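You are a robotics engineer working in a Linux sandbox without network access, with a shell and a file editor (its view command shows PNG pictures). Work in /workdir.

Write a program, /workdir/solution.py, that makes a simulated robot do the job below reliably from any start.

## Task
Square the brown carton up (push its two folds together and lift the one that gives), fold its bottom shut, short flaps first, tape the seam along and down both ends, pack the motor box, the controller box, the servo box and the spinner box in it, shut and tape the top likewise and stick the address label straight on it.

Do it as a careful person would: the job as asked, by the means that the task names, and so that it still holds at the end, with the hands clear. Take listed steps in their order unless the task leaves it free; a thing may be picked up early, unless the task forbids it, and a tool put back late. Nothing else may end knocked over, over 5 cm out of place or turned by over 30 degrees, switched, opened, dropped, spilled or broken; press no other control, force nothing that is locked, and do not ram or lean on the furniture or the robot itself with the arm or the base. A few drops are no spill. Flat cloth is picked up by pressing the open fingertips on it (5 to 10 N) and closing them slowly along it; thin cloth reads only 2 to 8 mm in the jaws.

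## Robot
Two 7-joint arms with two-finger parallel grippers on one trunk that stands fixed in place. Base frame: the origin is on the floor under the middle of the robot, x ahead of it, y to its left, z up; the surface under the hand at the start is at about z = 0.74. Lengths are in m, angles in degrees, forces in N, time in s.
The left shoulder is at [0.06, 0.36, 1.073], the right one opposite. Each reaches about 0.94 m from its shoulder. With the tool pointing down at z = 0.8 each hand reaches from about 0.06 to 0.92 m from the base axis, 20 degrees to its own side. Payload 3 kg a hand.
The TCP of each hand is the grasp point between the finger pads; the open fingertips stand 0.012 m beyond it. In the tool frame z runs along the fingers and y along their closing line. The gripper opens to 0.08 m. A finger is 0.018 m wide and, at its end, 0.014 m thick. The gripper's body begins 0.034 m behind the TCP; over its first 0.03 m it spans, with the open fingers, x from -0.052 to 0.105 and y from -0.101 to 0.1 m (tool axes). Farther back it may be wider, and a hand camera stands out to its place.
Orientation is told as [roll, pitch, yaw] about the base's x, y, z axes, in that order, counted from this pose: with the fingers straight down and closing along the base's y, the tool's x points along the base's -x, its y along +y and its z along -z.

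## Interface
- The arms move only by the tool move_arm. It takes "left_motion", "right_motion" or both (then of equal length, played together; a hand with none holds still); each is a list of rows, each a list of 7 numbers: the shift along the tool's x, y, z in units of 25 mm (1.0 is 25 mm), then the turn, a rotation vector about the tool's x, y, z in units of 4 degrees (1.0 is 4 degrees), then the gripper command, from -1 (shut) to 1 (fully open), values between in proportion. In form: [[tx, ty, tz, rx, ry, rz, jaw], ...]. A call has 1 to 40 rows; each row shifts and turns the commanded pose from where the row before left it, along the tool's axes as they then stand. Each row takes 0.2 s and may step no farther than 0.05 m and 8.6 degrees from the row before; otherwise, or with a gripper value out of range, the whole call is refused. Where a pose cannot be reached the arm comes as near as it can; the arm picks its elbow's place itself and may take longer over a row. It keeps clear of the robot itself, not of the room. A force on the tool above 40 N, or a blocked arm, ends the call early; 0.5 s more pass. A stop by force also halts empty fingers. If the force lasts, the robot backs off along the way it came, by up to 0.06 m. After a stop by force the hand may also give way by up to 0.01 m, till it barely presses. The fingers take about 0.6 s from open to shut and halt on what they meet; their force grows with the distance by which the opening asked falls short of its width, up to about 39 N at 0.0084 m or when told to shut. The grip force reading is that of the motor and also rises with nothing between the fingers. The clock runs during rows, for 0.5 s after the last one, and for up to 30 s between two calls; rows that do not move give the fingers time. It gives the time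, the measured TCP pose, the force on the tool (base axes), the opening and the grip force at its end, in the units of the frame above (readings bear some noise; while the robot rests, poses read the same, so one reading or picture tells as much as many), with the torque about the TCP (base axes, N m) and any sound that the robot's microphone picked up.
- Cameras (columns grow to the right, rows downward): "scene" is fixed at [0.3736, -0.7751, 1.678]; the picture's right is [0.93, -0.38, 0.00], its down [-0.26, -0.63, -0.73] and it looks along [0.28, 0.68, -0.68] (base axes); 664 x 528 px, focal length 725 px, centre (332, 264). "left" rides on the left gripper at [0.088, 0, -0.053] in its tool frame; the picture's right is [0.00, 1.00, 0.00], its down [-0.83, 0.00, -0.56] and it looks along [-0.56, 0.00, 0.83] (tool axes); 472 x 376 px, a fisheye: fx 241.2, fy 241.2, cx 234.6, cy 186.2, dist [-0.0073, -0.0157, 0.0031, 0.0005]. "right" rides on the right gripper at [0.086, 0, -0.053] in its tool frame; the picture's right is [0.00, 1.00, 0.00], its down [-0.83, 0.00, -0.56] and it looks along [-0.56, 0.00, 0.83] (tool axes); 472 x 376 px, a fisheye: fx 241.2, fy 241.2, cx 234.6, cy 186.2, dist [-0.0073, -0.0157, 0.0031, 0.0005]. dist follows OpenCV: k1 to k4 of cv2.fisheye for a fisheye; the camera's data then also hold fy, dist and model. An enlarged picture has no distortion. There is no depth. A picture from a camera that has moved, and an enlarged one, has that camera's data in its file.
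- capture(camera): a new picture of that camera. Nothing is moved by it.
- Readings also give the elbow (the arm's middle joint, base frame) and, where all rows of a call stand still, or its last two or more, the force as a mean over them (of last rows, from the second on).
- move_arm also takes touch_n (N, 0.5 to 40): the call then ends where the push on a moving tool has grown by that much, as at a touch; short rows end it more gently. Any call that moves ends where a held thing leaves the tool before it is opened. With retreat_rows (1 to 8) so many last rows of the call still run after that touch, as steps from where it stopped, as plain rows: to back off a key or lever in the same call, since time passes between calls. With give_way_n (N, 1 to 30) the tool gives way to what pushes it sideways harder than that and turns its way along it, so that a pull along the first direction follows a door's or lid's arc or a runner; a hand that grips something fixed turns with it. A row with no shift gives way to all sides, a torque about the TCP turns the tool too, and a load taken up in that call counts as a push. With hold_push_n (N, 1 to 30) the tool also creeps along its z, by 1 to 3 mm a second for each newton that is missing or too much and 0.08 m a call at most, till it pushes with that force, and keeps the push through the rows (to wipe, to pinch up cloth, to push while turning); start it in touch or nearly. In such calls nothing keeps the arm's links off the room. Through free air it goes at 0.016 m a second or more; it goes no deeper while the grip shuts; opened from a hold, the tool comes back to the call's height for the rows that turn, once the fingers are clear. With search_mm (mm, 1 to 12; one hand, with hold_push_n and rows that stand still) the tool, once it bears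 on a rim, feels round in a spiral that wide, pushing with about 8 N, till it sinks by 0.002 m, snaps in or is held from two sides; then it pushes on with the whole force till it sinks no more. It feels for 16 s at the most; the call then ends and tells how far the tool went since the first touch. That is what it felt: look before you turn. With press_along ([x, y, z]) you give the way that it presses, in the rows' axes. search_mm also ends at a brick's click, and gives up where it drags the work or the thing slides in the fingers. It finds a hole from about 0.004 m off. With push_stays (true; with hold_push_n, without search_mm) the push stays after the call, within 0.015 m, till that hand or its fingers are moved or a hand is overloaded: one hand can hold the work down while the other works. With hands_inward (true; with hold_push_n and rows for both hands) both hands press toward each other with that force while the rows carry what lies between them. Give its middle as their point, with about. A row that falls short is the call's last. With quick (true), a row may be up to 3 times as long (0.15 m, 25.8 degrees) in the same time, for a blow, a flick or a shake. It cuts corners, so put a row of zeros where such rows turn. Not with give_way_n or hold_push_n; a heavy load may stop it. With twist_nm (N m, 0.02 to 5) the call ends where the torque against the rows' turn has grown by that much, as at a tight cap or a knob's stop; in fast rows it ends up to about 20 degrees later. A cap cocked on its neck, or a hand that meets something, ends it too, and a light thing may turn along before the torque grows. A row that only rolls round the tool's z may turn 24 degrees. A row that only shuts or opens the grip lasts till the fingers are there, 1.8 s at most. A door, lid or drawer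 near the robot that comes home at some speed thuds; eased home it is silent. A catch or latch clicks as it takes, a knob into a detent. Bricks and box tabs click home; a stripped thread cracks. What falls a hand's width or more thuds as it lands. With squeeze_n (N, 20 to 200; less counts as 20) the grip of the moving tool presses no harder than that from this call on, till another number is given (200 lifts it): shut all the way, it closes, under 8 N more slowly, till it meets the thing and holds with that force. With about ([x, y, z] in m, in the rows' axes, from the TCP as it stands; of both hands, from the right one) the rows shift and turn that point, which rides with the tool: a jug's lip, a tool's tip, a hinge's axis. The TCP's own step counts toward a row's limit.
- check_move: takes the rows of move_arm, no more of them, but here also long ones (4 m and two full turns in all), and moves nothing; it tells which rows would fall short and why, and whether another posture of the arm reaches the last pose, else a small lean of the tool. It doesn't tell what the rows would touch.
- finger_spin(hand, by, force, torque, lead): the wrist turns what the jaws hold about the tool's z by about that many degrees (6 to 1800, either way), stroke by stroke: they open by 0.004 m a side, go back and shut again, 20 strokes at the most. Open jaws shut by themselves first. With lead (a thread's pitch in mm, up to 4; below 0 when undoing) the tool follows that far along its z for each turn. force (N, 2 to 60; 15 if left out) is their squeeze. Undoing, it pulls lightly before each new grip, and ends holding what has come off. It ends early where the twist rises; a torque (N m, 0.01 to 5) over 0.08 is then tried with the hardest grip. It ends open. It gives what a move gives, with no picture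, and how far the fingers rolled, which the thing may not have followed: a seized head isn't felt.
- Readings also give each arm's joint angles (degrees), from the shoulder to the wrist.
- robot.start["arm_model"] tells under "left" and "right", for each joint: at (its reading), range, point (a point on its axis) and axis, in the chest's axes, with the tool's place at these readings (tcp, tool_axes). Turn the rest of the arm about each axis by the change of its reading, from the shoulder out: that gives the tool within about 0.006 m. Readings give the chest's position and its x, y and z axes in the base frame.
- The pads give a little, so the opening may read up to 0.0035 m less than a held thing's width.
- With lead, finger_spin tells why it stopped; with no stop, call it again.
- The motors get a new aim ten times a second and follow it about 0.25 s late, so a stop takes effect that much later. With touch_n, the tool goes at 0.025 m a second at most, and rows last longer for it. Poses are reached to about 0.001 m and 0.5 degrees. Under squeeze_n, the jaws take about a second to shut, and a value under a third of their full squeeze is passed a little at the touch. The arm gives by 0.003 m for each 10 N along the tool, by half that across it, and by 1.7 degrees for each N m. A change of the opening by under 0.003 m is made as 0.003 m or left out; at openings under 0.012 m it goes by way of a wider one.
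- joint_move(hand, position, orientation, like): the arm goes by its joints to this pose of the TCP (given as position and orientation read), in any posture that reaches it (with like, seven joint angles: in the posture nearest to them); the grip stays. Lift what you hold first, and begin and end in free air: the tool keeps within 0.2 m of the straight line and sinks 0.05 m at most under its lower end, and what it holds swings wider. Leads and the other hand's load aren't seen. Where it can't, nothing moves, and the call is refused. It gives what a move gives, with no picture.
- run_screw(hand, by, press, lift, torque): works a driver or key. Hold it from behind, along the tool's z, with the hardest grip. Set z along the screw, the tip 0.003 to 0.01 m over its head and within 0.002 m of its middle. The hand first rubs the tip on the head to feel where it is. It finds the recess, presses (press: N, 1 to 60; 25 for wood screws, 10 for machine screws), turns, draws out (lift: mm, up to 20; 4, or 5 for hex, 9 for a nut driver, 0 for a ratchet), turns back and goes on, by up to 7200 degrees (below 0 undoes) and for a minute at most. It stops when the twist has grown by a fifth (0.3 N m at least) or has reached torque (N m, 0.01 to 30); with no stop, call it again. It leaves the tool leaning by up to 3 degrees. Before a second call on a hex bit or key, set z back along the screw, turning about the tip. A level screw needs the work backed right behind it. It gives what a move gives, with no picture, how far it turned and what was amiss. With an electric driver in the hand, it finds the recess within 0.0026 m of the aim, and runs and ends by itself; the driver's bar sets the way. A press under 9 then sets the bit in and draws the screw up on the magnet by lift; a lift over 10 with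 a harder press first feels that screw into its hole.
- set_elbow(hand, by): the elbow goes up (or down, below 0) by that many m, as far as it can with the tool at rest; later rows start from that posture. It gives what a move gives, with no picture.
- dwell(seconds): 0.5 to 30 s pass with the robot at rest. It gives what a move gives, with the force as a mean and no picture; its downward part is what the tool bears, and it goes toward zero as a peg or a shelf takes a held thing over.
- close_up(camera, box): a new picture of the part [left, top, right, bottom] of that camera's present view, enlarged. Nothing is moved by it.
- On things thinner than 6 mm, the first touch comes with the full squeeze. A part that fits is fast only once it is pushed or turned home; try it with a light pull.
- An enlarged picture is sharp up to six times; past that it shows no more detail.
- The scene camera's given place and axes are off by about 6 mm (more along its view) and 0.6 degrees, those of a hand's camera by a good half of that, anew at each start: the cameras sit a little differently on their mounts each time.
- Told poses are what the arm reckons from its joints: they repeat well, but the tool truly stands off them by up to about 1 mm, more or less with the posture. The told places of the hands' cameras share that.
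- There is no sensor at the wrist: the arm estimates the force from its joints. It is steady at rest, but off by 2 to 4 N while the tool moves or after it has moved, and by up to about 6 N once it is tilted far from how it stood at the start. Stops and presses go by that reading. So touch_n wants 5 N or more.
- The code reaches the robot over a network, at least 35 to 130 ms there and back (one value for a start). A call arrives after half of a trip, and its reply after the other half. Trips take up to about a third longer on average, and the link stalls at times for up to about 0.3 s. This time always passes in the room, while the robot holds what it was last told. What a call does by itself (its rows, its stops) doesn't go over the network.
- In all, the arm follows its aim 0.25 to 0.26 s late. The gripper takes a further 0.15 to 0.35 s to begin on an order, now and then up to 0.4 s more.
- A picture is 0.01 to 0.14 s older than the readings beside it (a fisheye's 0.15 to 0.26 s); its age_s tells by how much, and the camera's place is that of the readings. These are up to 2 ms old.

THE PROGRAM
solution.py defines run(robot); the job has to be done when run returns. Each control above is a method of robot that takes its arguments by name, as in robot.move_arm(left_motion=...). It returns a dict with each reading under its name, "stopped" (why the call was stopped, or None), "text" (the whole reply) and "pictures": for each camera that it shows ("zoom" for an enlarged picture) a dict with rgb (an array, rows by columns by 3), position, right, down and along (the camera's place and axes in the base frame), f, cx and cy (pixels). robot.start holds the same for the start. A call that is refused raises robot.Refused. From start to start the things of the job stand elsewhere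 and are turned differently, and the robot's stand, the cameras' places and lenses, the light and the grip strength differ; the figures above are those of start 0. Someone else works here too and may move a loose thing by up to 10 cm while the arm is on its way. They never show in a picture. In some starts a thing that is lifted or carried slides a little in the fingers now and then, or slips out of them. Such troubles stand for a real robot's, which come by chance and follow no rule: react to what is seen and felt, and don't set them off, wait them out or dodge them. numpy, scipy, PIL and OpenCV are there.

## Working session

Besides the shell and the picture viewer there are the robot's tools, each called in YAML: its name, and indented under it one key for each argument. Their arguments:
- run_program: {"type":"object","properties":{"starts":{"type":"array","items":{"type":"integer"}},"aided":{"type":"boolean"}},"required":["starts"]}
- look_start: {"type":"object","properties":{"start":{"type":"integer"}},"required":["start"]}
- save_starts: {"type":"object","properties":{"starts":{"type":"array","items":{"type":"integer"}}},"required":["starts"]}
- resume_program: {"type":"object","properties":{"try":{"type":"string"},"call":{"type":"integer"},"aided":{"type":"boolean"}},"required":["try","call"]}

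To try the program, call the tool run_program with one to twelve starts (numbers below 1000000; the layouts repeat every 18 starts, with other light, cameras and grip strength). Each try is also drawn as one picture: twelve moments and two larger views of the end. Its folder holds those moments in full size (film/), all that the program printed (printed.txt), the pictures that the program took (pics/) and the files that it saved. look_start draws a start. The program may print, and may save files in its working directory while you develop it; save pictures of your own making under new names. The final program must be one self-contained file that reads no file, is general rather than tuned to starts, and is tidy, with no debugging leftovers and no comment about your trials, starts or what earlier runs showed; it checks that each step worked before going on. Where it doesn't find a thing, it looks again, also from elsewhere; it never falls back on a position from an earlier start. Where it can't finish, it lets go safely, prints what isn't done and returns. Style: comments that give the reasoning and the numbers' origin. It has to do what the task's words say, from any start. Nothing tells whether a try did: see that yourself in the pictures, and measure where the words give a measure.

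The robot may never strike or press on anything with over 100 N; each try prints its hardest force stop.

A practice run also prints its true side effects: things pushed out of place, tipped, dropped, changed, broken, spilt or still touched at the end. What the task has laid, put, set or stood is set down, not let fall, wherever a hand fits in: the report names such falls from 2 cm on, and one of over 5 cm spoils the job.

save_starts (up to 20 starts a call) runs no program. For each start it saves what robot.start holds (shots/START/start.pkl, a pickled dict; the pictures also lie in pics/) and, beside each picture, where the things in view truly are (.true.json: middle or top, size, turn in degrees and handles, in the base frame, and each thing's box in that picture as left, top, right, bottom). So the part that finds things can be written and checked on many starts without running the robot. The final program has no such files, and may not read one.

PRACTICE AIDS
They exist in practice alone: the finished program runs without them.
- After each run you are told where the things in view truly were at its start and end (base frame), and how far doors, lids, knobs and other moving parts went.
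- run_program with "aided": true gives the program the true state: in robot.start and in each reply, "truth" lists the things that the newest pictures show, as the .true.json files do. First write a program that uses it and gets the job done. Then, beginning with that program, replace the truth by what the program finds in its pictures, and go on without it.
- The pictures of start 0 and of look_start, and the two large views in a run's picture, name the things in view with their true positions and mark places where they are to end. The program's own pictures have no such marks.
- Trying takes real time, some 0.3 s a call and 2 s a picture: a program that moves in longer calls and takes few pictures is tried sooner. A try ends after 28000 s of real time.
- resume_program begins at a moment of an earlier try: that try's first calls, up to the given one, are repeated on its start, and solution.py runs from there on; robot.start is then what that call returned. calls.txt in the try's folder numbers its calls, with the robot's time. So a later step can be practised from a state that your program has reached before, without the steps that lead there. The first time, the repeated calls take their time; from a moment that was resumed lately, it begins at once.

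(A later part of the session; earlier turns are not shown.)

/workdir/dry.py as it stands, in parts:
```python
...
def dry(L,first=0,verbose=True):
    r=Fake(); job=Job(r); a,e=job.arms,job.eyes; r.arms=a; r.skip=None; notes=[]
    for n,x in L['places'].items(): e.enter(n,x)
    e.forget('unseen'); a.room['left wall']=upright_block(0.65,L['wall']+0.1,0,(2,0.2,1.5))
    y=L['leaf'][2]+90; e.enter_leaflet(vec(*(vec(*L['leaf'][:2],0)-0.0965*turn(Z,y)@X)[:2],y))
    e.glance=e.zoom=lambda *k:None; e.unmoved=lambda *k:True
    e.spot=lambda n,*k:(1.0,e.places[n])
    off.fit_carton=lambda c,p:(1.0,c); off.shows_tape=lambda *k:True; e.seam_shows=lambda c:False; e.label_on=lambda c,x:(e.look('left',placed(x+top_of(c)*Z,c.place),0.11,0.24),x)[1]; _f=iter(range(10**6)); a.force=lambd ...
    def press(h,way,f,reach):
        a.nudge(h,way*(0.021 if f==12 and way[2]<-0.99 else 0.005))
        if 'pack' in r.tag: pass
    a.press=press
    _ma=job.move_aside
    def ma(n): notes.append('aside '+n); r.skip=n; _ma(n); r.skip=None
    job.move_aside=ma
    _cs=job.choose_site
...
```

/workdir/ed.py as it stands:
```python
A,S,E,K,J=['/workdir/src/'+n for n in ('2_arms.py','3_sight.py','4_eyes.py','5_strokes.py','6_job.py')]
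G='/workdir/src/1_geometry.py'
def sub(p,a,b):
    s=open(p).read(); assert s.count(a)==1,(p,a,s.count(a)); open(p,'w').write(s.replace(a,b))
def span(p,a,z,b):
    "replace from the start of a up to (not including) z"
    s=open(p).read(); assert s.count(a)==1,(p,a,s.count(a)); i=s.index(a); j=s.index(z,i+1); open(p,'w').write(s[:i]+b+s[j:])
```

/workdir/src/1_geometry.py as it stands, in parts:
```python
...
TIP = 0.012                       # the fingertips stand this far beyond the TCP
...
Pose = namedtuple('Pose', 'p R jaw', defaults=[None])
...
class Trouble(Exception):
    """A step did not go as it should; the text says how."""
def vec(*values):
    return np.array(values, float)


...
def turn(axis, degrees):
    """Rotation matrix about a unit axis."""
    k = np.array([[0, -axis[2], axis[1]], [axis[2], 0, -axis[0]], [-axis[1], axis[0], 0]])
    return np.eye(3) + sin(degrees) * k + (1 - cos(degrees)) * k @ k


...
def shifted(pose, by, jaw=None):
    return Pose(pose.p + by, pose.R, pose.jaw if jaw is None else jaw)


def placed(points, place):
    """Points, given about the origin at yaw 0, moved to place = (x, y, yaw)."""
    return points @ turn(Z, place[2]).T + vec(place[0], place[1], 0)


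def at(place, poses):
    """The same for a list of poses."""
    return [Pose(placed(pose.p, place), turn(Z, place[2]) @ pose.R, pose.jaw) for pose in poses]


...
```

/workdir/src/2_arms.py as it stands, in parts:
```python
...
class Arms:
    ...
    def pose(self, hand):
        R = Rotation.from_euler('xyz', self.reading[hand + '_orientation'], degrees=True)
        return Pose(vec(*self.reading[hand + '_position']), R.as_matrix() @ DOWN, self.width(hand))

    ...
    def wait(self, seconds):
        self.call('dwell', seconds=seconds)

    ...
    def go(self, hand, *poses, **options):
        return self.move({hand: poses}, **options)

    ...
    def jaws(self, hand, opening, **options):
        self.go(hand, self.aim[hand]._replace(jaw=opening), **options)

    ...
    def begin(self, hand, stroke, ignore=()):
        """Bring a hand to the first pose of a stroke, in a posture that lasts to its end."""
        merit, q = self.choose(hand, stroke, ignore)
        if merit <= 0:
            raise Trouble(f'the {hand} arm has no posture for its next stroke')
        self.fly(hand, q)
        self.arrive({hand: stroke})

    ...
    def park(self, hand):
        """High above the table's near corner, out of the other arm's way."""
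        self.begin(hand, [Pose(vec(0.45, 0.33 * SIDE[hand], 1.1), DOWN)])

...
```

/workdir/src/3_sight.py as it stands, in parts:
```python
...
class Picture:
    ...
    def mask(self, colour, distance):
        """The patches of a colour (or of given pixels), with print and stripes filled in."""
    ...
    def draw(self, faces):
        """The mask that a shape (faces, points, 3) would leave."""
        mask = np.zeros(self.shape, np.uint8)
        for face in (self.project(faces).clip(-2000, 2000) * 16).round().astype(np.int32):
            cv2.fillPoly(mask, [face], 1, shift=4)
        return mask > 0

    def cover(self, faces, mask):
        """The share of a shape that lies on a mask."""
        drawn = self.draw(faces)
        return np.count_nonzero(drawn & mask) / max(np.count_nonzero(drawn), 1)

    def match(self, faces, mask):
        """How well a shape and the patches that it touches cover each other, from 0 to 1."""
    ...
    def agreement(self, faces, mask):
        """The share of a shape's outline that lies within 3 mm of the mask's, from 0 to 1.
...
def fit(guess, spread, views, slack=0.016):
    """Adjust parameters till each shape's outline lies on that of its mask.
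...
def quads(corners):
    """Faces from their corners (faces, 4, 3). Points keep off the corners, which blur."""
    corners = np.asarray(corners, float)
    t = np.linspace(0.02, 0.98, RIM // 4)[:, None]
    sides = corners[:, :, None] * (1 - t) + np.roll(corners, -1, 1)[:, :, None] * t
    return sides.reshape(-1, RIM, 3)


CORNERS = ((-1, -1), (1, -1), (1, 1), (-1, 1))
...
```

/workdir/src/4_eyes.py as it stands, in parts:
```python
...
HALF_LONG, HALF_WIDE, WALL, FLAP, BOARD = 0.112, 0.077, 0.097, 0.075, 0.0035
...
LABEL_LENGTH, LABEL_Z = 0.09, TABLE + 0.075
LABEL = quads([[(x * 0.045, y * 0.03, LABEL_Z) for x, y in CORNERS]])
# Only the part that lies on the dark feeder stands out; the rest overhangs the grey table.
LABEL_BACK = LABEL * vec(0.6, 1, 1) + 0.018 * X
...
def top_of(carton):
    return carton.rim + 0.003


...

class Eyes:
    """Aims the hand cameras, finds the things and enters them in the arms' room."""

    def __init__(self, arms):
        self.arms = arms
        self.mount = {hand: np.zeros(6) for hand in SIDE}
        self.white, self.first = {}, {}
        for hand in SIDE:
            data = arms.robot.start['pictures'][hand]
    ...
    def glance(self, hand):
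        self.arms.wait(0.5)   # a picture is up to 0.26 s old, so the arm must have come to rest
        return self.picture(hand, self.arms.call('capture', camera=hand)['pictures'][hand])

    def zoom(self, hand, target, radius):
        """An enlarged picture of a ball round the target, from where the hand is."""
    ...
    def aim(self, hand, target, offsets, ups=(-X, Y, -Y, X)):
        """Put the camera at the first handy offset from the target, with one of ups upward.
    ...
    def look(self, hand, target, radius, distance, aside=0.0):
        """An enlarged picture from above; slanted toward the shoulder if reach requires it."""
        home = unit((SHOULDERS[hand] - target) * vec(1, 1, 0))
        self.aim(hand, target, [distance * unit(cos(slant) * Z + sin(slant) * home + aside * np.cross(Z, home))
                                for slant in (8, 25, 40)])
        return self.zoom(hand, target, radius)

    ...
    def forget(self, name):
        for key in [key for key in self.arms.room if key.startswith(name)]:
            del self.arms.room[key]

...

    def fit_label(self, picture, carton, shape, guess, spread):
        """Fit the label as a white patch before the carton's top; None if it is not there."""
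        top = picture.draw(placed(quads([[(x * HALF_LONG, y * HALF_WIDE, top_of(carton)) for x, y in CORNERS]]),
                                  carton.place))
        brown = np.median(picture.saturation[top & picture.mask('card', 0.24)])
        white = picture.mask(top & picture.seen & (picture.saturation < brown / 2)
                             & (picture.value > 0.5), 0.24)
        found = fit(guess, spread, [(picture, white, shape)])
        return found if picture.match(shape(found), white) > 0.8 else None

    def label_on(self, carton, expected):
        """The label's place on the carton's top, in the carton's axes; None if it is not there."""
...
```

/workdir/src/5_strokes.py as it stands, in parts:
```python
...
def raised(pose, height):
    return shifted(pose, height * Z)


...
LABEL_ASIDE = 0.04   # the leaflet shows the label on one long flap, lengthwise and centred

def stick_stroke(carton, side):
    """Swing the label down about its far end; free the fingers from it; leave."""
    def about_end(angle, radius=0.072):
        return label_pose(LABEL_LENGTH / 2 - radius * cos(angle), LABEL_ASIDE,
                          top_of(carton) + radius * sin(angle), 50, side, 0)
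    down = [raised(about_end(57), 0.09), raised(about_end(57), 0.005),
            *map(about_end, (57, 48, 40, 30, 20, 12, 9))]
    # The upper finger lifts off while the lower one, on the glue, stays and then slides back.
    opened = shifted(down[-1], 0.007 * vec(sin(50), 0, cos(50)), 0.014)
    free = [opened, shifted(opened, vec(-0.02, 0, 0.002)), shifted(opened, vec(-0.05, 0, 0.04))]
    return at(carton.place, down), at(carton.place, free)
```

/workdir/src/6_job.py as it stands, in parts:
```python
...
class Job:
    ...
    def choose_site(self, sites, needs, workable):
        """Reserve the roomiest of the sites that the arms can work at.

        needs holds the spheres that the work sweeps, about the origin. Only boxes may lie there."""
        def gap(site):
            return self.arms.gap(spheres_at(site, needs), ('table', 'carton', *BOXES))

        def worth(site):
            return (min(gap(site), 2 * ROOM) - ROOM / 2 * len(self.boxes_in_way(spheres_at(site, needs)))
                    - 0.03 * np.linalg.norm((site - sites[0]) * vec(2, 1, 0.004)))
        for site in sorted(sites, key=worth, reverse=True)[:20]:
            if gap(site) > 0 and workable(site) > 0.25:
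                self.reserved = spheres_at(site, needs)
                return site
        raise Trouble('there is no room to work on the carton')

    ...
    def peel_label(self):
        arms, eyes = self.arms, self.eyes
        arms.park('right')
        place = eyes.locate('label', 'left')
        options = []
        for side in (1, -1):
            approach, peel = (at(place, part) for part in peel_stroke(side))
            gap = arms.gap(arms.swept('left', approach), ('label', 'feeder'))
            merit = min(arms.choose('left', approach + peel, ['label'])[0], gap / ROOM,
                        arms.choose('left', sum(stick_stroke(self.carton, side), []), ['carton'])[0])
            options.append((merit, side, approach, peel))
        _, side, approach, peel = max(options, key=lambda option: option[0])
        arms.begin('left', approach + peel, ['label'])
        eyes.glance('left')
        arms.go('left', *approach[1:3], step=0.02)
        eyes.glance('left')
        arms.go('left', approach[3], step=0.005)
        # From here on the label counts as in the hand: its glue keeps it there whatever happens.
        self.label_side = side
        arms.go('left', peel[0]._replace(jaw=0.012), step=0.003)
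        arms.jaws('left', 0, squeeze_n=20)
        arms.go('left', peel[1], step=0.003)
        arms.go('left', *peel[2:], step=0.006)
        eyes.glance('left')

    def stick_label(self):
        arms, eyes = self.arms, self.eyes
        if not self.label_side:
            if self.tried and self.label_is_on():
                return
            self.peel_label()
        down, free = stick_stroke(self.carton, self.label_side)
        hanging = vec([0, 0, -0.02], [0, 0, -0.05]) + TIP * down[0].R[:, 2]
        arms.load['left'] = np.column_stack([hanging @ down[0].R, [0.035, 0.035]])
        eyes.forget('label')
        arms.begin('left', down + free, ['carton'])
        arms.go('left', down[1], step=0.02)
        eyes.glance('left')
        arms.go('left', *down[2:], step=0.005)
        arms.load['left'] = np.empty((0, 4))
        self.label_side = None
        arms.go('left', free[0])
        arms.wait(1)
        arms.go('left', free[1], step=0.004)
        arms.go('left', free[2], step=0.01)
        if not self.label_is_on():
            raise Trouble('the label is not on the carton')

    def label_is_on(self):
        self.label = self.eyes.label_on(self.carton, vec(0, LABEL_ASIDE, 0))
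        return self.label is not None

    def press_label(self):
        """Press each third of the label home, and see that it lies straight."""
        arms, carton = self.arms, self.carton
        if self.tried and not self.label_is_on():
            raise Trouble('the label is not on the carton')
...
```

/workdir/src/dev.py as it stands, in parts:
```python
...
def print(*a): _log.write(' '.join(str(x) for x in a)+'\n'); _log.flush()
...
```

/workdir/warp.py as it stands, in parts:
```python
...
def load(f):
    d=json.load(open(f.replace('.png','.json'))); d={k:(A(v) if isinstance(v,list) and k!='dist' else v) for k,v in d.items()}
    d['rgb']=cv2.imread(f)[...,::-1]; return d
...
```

```bash
cd /workdir; python3 - <<'E'
from ed import *
sub(J,'''        for site in sorted(sites, key=worth, reverse=True)[:20]:
            if gap(site) > 0 and workable(site) > 0.25:''','''        for site in sorted(sites, key=worth, reverse=True)[:40]:
            # Where nothing roomier will do, the 25 mm by which spheres and blocks overstate are used up.
            if gap(site) > -0.025 and workable(site) > 0.25:''')
span(E,"    def fit_label(self, picture","\0" if 0 else "        return found if picture.match(shape(found), white) > 0.8 else None\n\n    def label_on","")
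s=open(E).read(); i=s.index("        return found if picture.match(shape(found), white) > 0.8 else None\n\n    def label_on")
s=s[:i]+'''    # ---- the label, off its feeder ----

    def label_in_hand(self, carton, side):
        """How the label, which the left hand holds above the carton, has slid in the fingers.

        Returns its shift and turn (x, y, yaw) in its own axes, or None if it is not there."""
        axes = label_axes(self.arms.pose('left'), side)

        def shape(x):
            # It droops by x[3], some 5 degrees.
            return axes.p + placed(LABEL + vec(LABEL_HELD, 0, -LABEL_Z), x) @ (axes.R @ turn(Y, x[3])).T
        guess = vec(0, 0, 0, 5)
        middle, ahead = shape(guess).mean((0, 1)), turn(Z, carton.place[2]) @ X
        self.aim('right', middle, [turn(Z, -aside) @ ahead * far + high * Z
                                   for aside in (25, 0, 45) for far, high in ((0.14, 0.22), (0.12, 0.25))])
        found = fit_label(self.zoom('right', middle, 0.08), carton, shape, guess, (0.01, 0.01, 10, 3))
        return None if found is None else found[:3]

    def label_on(self, carton, expected):
        """The label's place on the carton's top, in the carton's axes; None if it is not there."""
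        def shape(x):
            return placed(placed(LABEL + (top_of(carton) - LABEL_Z) * Z, x), carton.place)
        picture = self.look('left', shape(expected).mean((0, 1)), 0.11, 0.24)
        return fit_label(picture, carton, shape, expected, (0.02, 0.02, 10))

'''
open(E,'w').write(s)
sub(E,'''class Eyes:''','''def label_axes(pose, side):
    """At the fingertips that hold the label: x along it, z out of its printed face."""
    return Pose(pose.p + TIP * pose.R[:, 2], pose.R @ vec([0, side, 0], [0, 0, side], [1, 0, 0]))


def fit_label(picture, carton, shape, guess, spread):
    """Fit the label as a pale patch before the carton's top; None if it is not there."""
    top = picture.draw(placed(quads([[(x * (HALF_LONG - 0.004), y * (HALF_WIDE - 0.002), top_of(carton))
                                      for x, y in CORNERS]]), carton.place))
    brown = np.median(picture.saturation[top & picture.seen])
    pale = picture.mask(top & picture.seen & (picture.saturation < brown / 2), 0.24)
    found = fit(guess, spread, [(picture, pale, shape)])
    print('fit_label', found, picture.cover(shape(found), pale), picture.agreement(shape(found), pale))
    seen = picture.cover(shape(found), pale) > 0.85 and picture.agreement(shape(found), pale) > 0.6
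    return found if seen else None


class Eyes:''')
sub(E,"# Only the part that lies on the dark feeder","LABEL_HELD = 0.033   # once it is pinched, its middle lies this far beyond the fingertips\n# Only the part that lies on the dark feeder")
sub(K,'''    return at(carton.place, down), at(carton.place, free)
''','''
    def made_up(pose):
        axes = label_axes(pose, side)
        back = axes.R @ turn(Z, -slid[2]) @ axes.R.T
        # Slid inward by more than 3 mm, it must not bring the fingers down on the carton.
        shift = axes.R @ vec(max(slid[0], -0.003), slid[1], 0)
        return Pose(axes.p + back @ (pose.p - axes.p - shift), back @ pose.R, pose.jaw)
    return [at(carton.place, map(made_up, part)) for part in (down, free)]
''')
sub(K,'''def stick_stroke(carton, side):
    """Swing the label down about its far end; free the fingers from it; leave."""''','''def stick_stroke(carton, side, slid=(0, 0, 0)):
    """Swing the label down about its far end; free the fingers from it and leave.

    The hand makes up for how the label has slid in it."""''')
sub(K,'''    down = [raised(about_end(57), 0.09), raised(about_end(57), 0.005),
            *map(about_end, (57, 48, 40, 30, 20, 12, 9))]''','''    # It first waits above the seam, where the other hand's camera sees card all round it.
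    down = [*[shifted(about_end(57), vec(0, y, z))
              for y, z in ((-LABEL_ASIDE, 0.09), (-LABEL_ASIDE, 0.02), (0, 0.02), (0, 0.005))],
            *map(about_end, (57, 48, 40, 30, 20, 12, 9))]''')
span(J,"    def stick_label(self):","    def label_is_on(self):",'''    def stick_label(self):
        arms, eyes = self.arms, self.eyes
        if not self.label_side:
            self.peel_label()
        elif self.label_is_on():
            return
        # If it has come away from the carton again, it clings to the lower finger.
        arms.jaws('left', 0)
        down, free = stick_stroke(self.carton, self.label_side)
        arms.load['left'] = vec([0, 0, 0.035, 0.035], [0, 0, 0.065, 0.035])
        eyes.forget('label')
        arms.begin('left', down + free, ['carton'])
        arms.go('left', down[1], step=0.02)
        slid = eyes.label_in_hand(self.carton, self.label_side)
        if slid is not None:
            down, free = stick_stroke(self.carton, self.label_side, slid)
        elif self.tried:
            self.label_side, arms.load['left'] = None, np.empty((0, 4))
            raise Trouble('the label is not in the fingers')
        arms.go('left', *down[2:4], step=0.01)
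        arms.go('left', *down[4:], step=0.005)
        arms.load['left'] = np.empty((0, 4))
        arms.go('left', free[0])
        arms.wait(1)
        arms.go('left', free[1], step=0.004)
        arms.go('left', free[2], step=0.01)
        arms.park('right')
        if not self.label_is_on():
            raise Trouble('the label is not on the carton')

''')
# glances that nothing looks at
sub(J,'''        arms.begin('left', approach + peel, ['label'])
        eyes.glance('left')
        arms.go('left', *approach[1:3], step=0.02)
        eyes.glance('left')
''','''        arms.begin('left', approach + peel, ['label'])
        arms.go('left', *approach[1:3], step=0.02)
''')
sub(J,'''        arms.go('left', *peel[2:], step=0.006)
        eyes.glance('left')
''','''        arms.go('left', *peel[2:], step=0.006)
''')
sub('/workdir/dry.py',"e.label_on=lambda c,x:","off.fit_label=lambda p,c,s,g,sp:vec(*g); _u=lambda c,x:")
E
python3 dry.py 12 3 10 2>&1 | cut -c1-400; grep -n "truth" src/dev.py | head -3;  grep -c . /dev/null; grep -n "'truth' in r" src/dev.py
```

```text
12 (True, ['[  0.44  -0.15 -96.  ]', '[ 0.6  -0.03 -6.  ]', 'aside motor box'], (np.float64(-0.017), 'right-leaflet in tape the top'))
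3 (True, ['[  0.42  -0.13 -84.  ]', '[ 0.59  0.   -2.  ]'], (np.float64(0.007), 'arms tape the bottom'))
10 (True, ['[  0.44  -0.07 -96.  ]', '[ 0.61  0.   -2.  ]', 'aside motor box', 'aside servo box'], (np.float64(0.006), 'left-label in pack the spinner box'))
7:class DEV: n=0; truth={}; known={}; verbose=False; old={}; shots=[]; tag=''; base=0
9:    d={''.join(w[0] for w in n[13:].replace('back','kack').split()[:2]):round(t['now']) for n,t in sorted(DEV.truth.items()) if 'now' in t}
10:    d.update({'C':f"{','.join(str(round(x*1000)) for x in t['centre'])},y{t['yaw']:.0f},t{t['tilt']}" for n,t in DEV.truth.items() if n=='brown carton'})
0
36:    if 'truth' in r: DEV.truth={t['name']:t for t in r['truth']}; DEV.known.update(DEV.truth)
```

```bash
cd /workdir && wc -l src/*.py && cat go.sh build.sh && cat devrun.py | head -120 && ls runs | tail -12
```

```text
   135 src/1_geometry.py
   388 src/2_arms.py
   238 src/3_sight.py
   541 src/4_eyes.py
   273 src/5_strokes.py
   854 src/6_job.py
    90 src/dev.py
  2519 total
#!/bin/bash
# go.sh STOP [run-prefix step] : dev build that runs up to step STOP, optionally from the saved state before a step of a run
cd /workdir
if [ -n "$2" ]; then d=$(ls -d runs/${2}* | tail -1); f=$d/state_$(printf %02d $3).b64; R="'$(cat $f)'"
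python3 -c "
import pickle,zlib,base64; print('resume', '$(basename $d)', 'call', pickle.loads(zlib.decompress(base64.b64decode(open('$f').read())))['n'])"; else R=None; fi
(echo "STOP=$1; RESUME=$R; TRIES=${TRIES:-6}"; cat devrun.py) > /tmp/extra.py; ./build.sh /tmp/extra.py
#!/bin/bash
# build.sh [extra.py] : dev build (src parts + dev hooks + extra); build.sh final : the plain file
cd /workdir
if [ "$1" = final ]; then cat src/[0-9]*.py > solution.py; else cat src/[0-9]*.py src/dev.py $1 > solution.py; fi
python3 -m py_compile solution.py
# dev driver: STOP = index of the last step to run; RESUME = pickled state (base64) or None
DEFAULTS={'job.site':vec(0.59,-0.01,-3),'job.planned':[],'job.tried':0,'job.gun_home':None,'eyes.gun':'lying','eyes.doubted':np.zeros(3),'job.label':None,'job.meant':None,'job.held':{},'job.label_side':None,'eyes.views':[]}
def _state(job,i):
    a,e=job.arms,job.eyes
    d=dict(i=i,n=DEV.n,known=DEV.known,job={k:v for k,v in job.__dict__.items() if k not in('arms','eyes')},
           arms={k:v for k,v in a.__dict__.items() if k not in('robot','reading')},
           eyes={k:v for k,v in e.__dict__.items() if k not in('arms','first','views')},
           first={h:({k:v for k,v in p.data.items() if k!='rgb'},p.tool) for h,p in e.first.items()})
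    def plain(o):
        if isinstance(o,tuple) and hasattr(o,'_fields'): return ('__nt__',type(o).__name__,[plain(x) for x in o])
        if isinstance(o,dict): return {k:plain(v) for k,v in o.items()}
        if isinstance(o,(list,tuple)): return type(o)(plain(x) for x in o)
        return o
    import zlib
    open(f'state_{i:02d}.b64','w').write(base64.b64encode(zlib.compress(pickle.dumps(plain(d)))).decode())
def _restore(robot,text):
    import zlib
    def rich(o):
        if isinstance(o,tuple) and len(o)==3 and isinstance(o[0],str) and o[0]=='__nt__': return globals()[o[1]](*[rich(x) for x in o[2]])
        if isinstance(o,dict): return {k:rich(v) for k,v in o.items()}
        if isinstance(o,(list,tuple)): return type(o)(rich(x) for x in o)
        return o
    d=rich(pickle.loads(zlib.decompress(base64.b64decode(text))))
    job=Job.__new__(Job); a=job.arms=Arms.__new__(Arms); e=job.eyes=Eyes.__new__(Eyes)
    for k,v in globals().get('DEFAULTS',{}).items(): setattr({'job':job,'arms':a,'eyes':e}[k.split('.')[0]],k.split('.')[1],v)
    job.__dict__.update(d['job']); a.__dict__.update(d['arms']); e.__dict__.update(d['eyes'])
    a.robot=robot; a.reading=robot.start; e.arms=a
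    e.first={h:Picture({**data,'rgb':np.zeros((376,472,3))},tool,np.zeros(6),np.ones(3)) for h,(data,tool) in d['first'].items()}
    DEV.n=d['n']; DEV.known=d['known']
    if job.carton: e.enter_carton(job.carton)
    return job,d['i']
def run(robot):
    global ATTEMPTS; ATTEMPTS=TRIES
    job,first=_restore(robot,RESUME) if RESUME else (Job(robot),0)
    dev_start(robot); t0=_time.time()
    for i,(what,step) in enumerate(job.steps()):
        if i<first: continue
        _state(job,i)
        if i>STOP: break
        DEV.tag=what; print(f'== {i} {what} (after call {DEV.n}, t={job.arms.reading["time_s"]}, real {_time.time()-t0:.0f})')
        try: job.attempt(step) if hasattr(job,'attempt') else step()
        except Exception as t:
            print('FAILED',repr(t),'' if isinstance(t,Trouble) else traceback.format_exc()[-900:])
            if hasattr(job,'let_go'): job.let_go()
            break
        if i==0:
            pickle.dump(DEV.known,open('known0.pkl','wb')); print('wall',round(job.arms.room['left wall'].centre[1]-0.1,3))
            for h in SIDE: print('mount',h,job.eyes.mount[h]*[1e3,1e3,1e3,1,1,1])
    pickle.dump(DEV.known,open('known.pkl','wb'))
    print('END',DEV.n,job.arms.reading['time_s'],f'real {_time.time()-t0:.0f}')
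073_start3
074_start3
075_start3
075_start5
076_start3
077_start11
077_start12
077_start13
077_start3
077_start4
077_start9
078_start12
```

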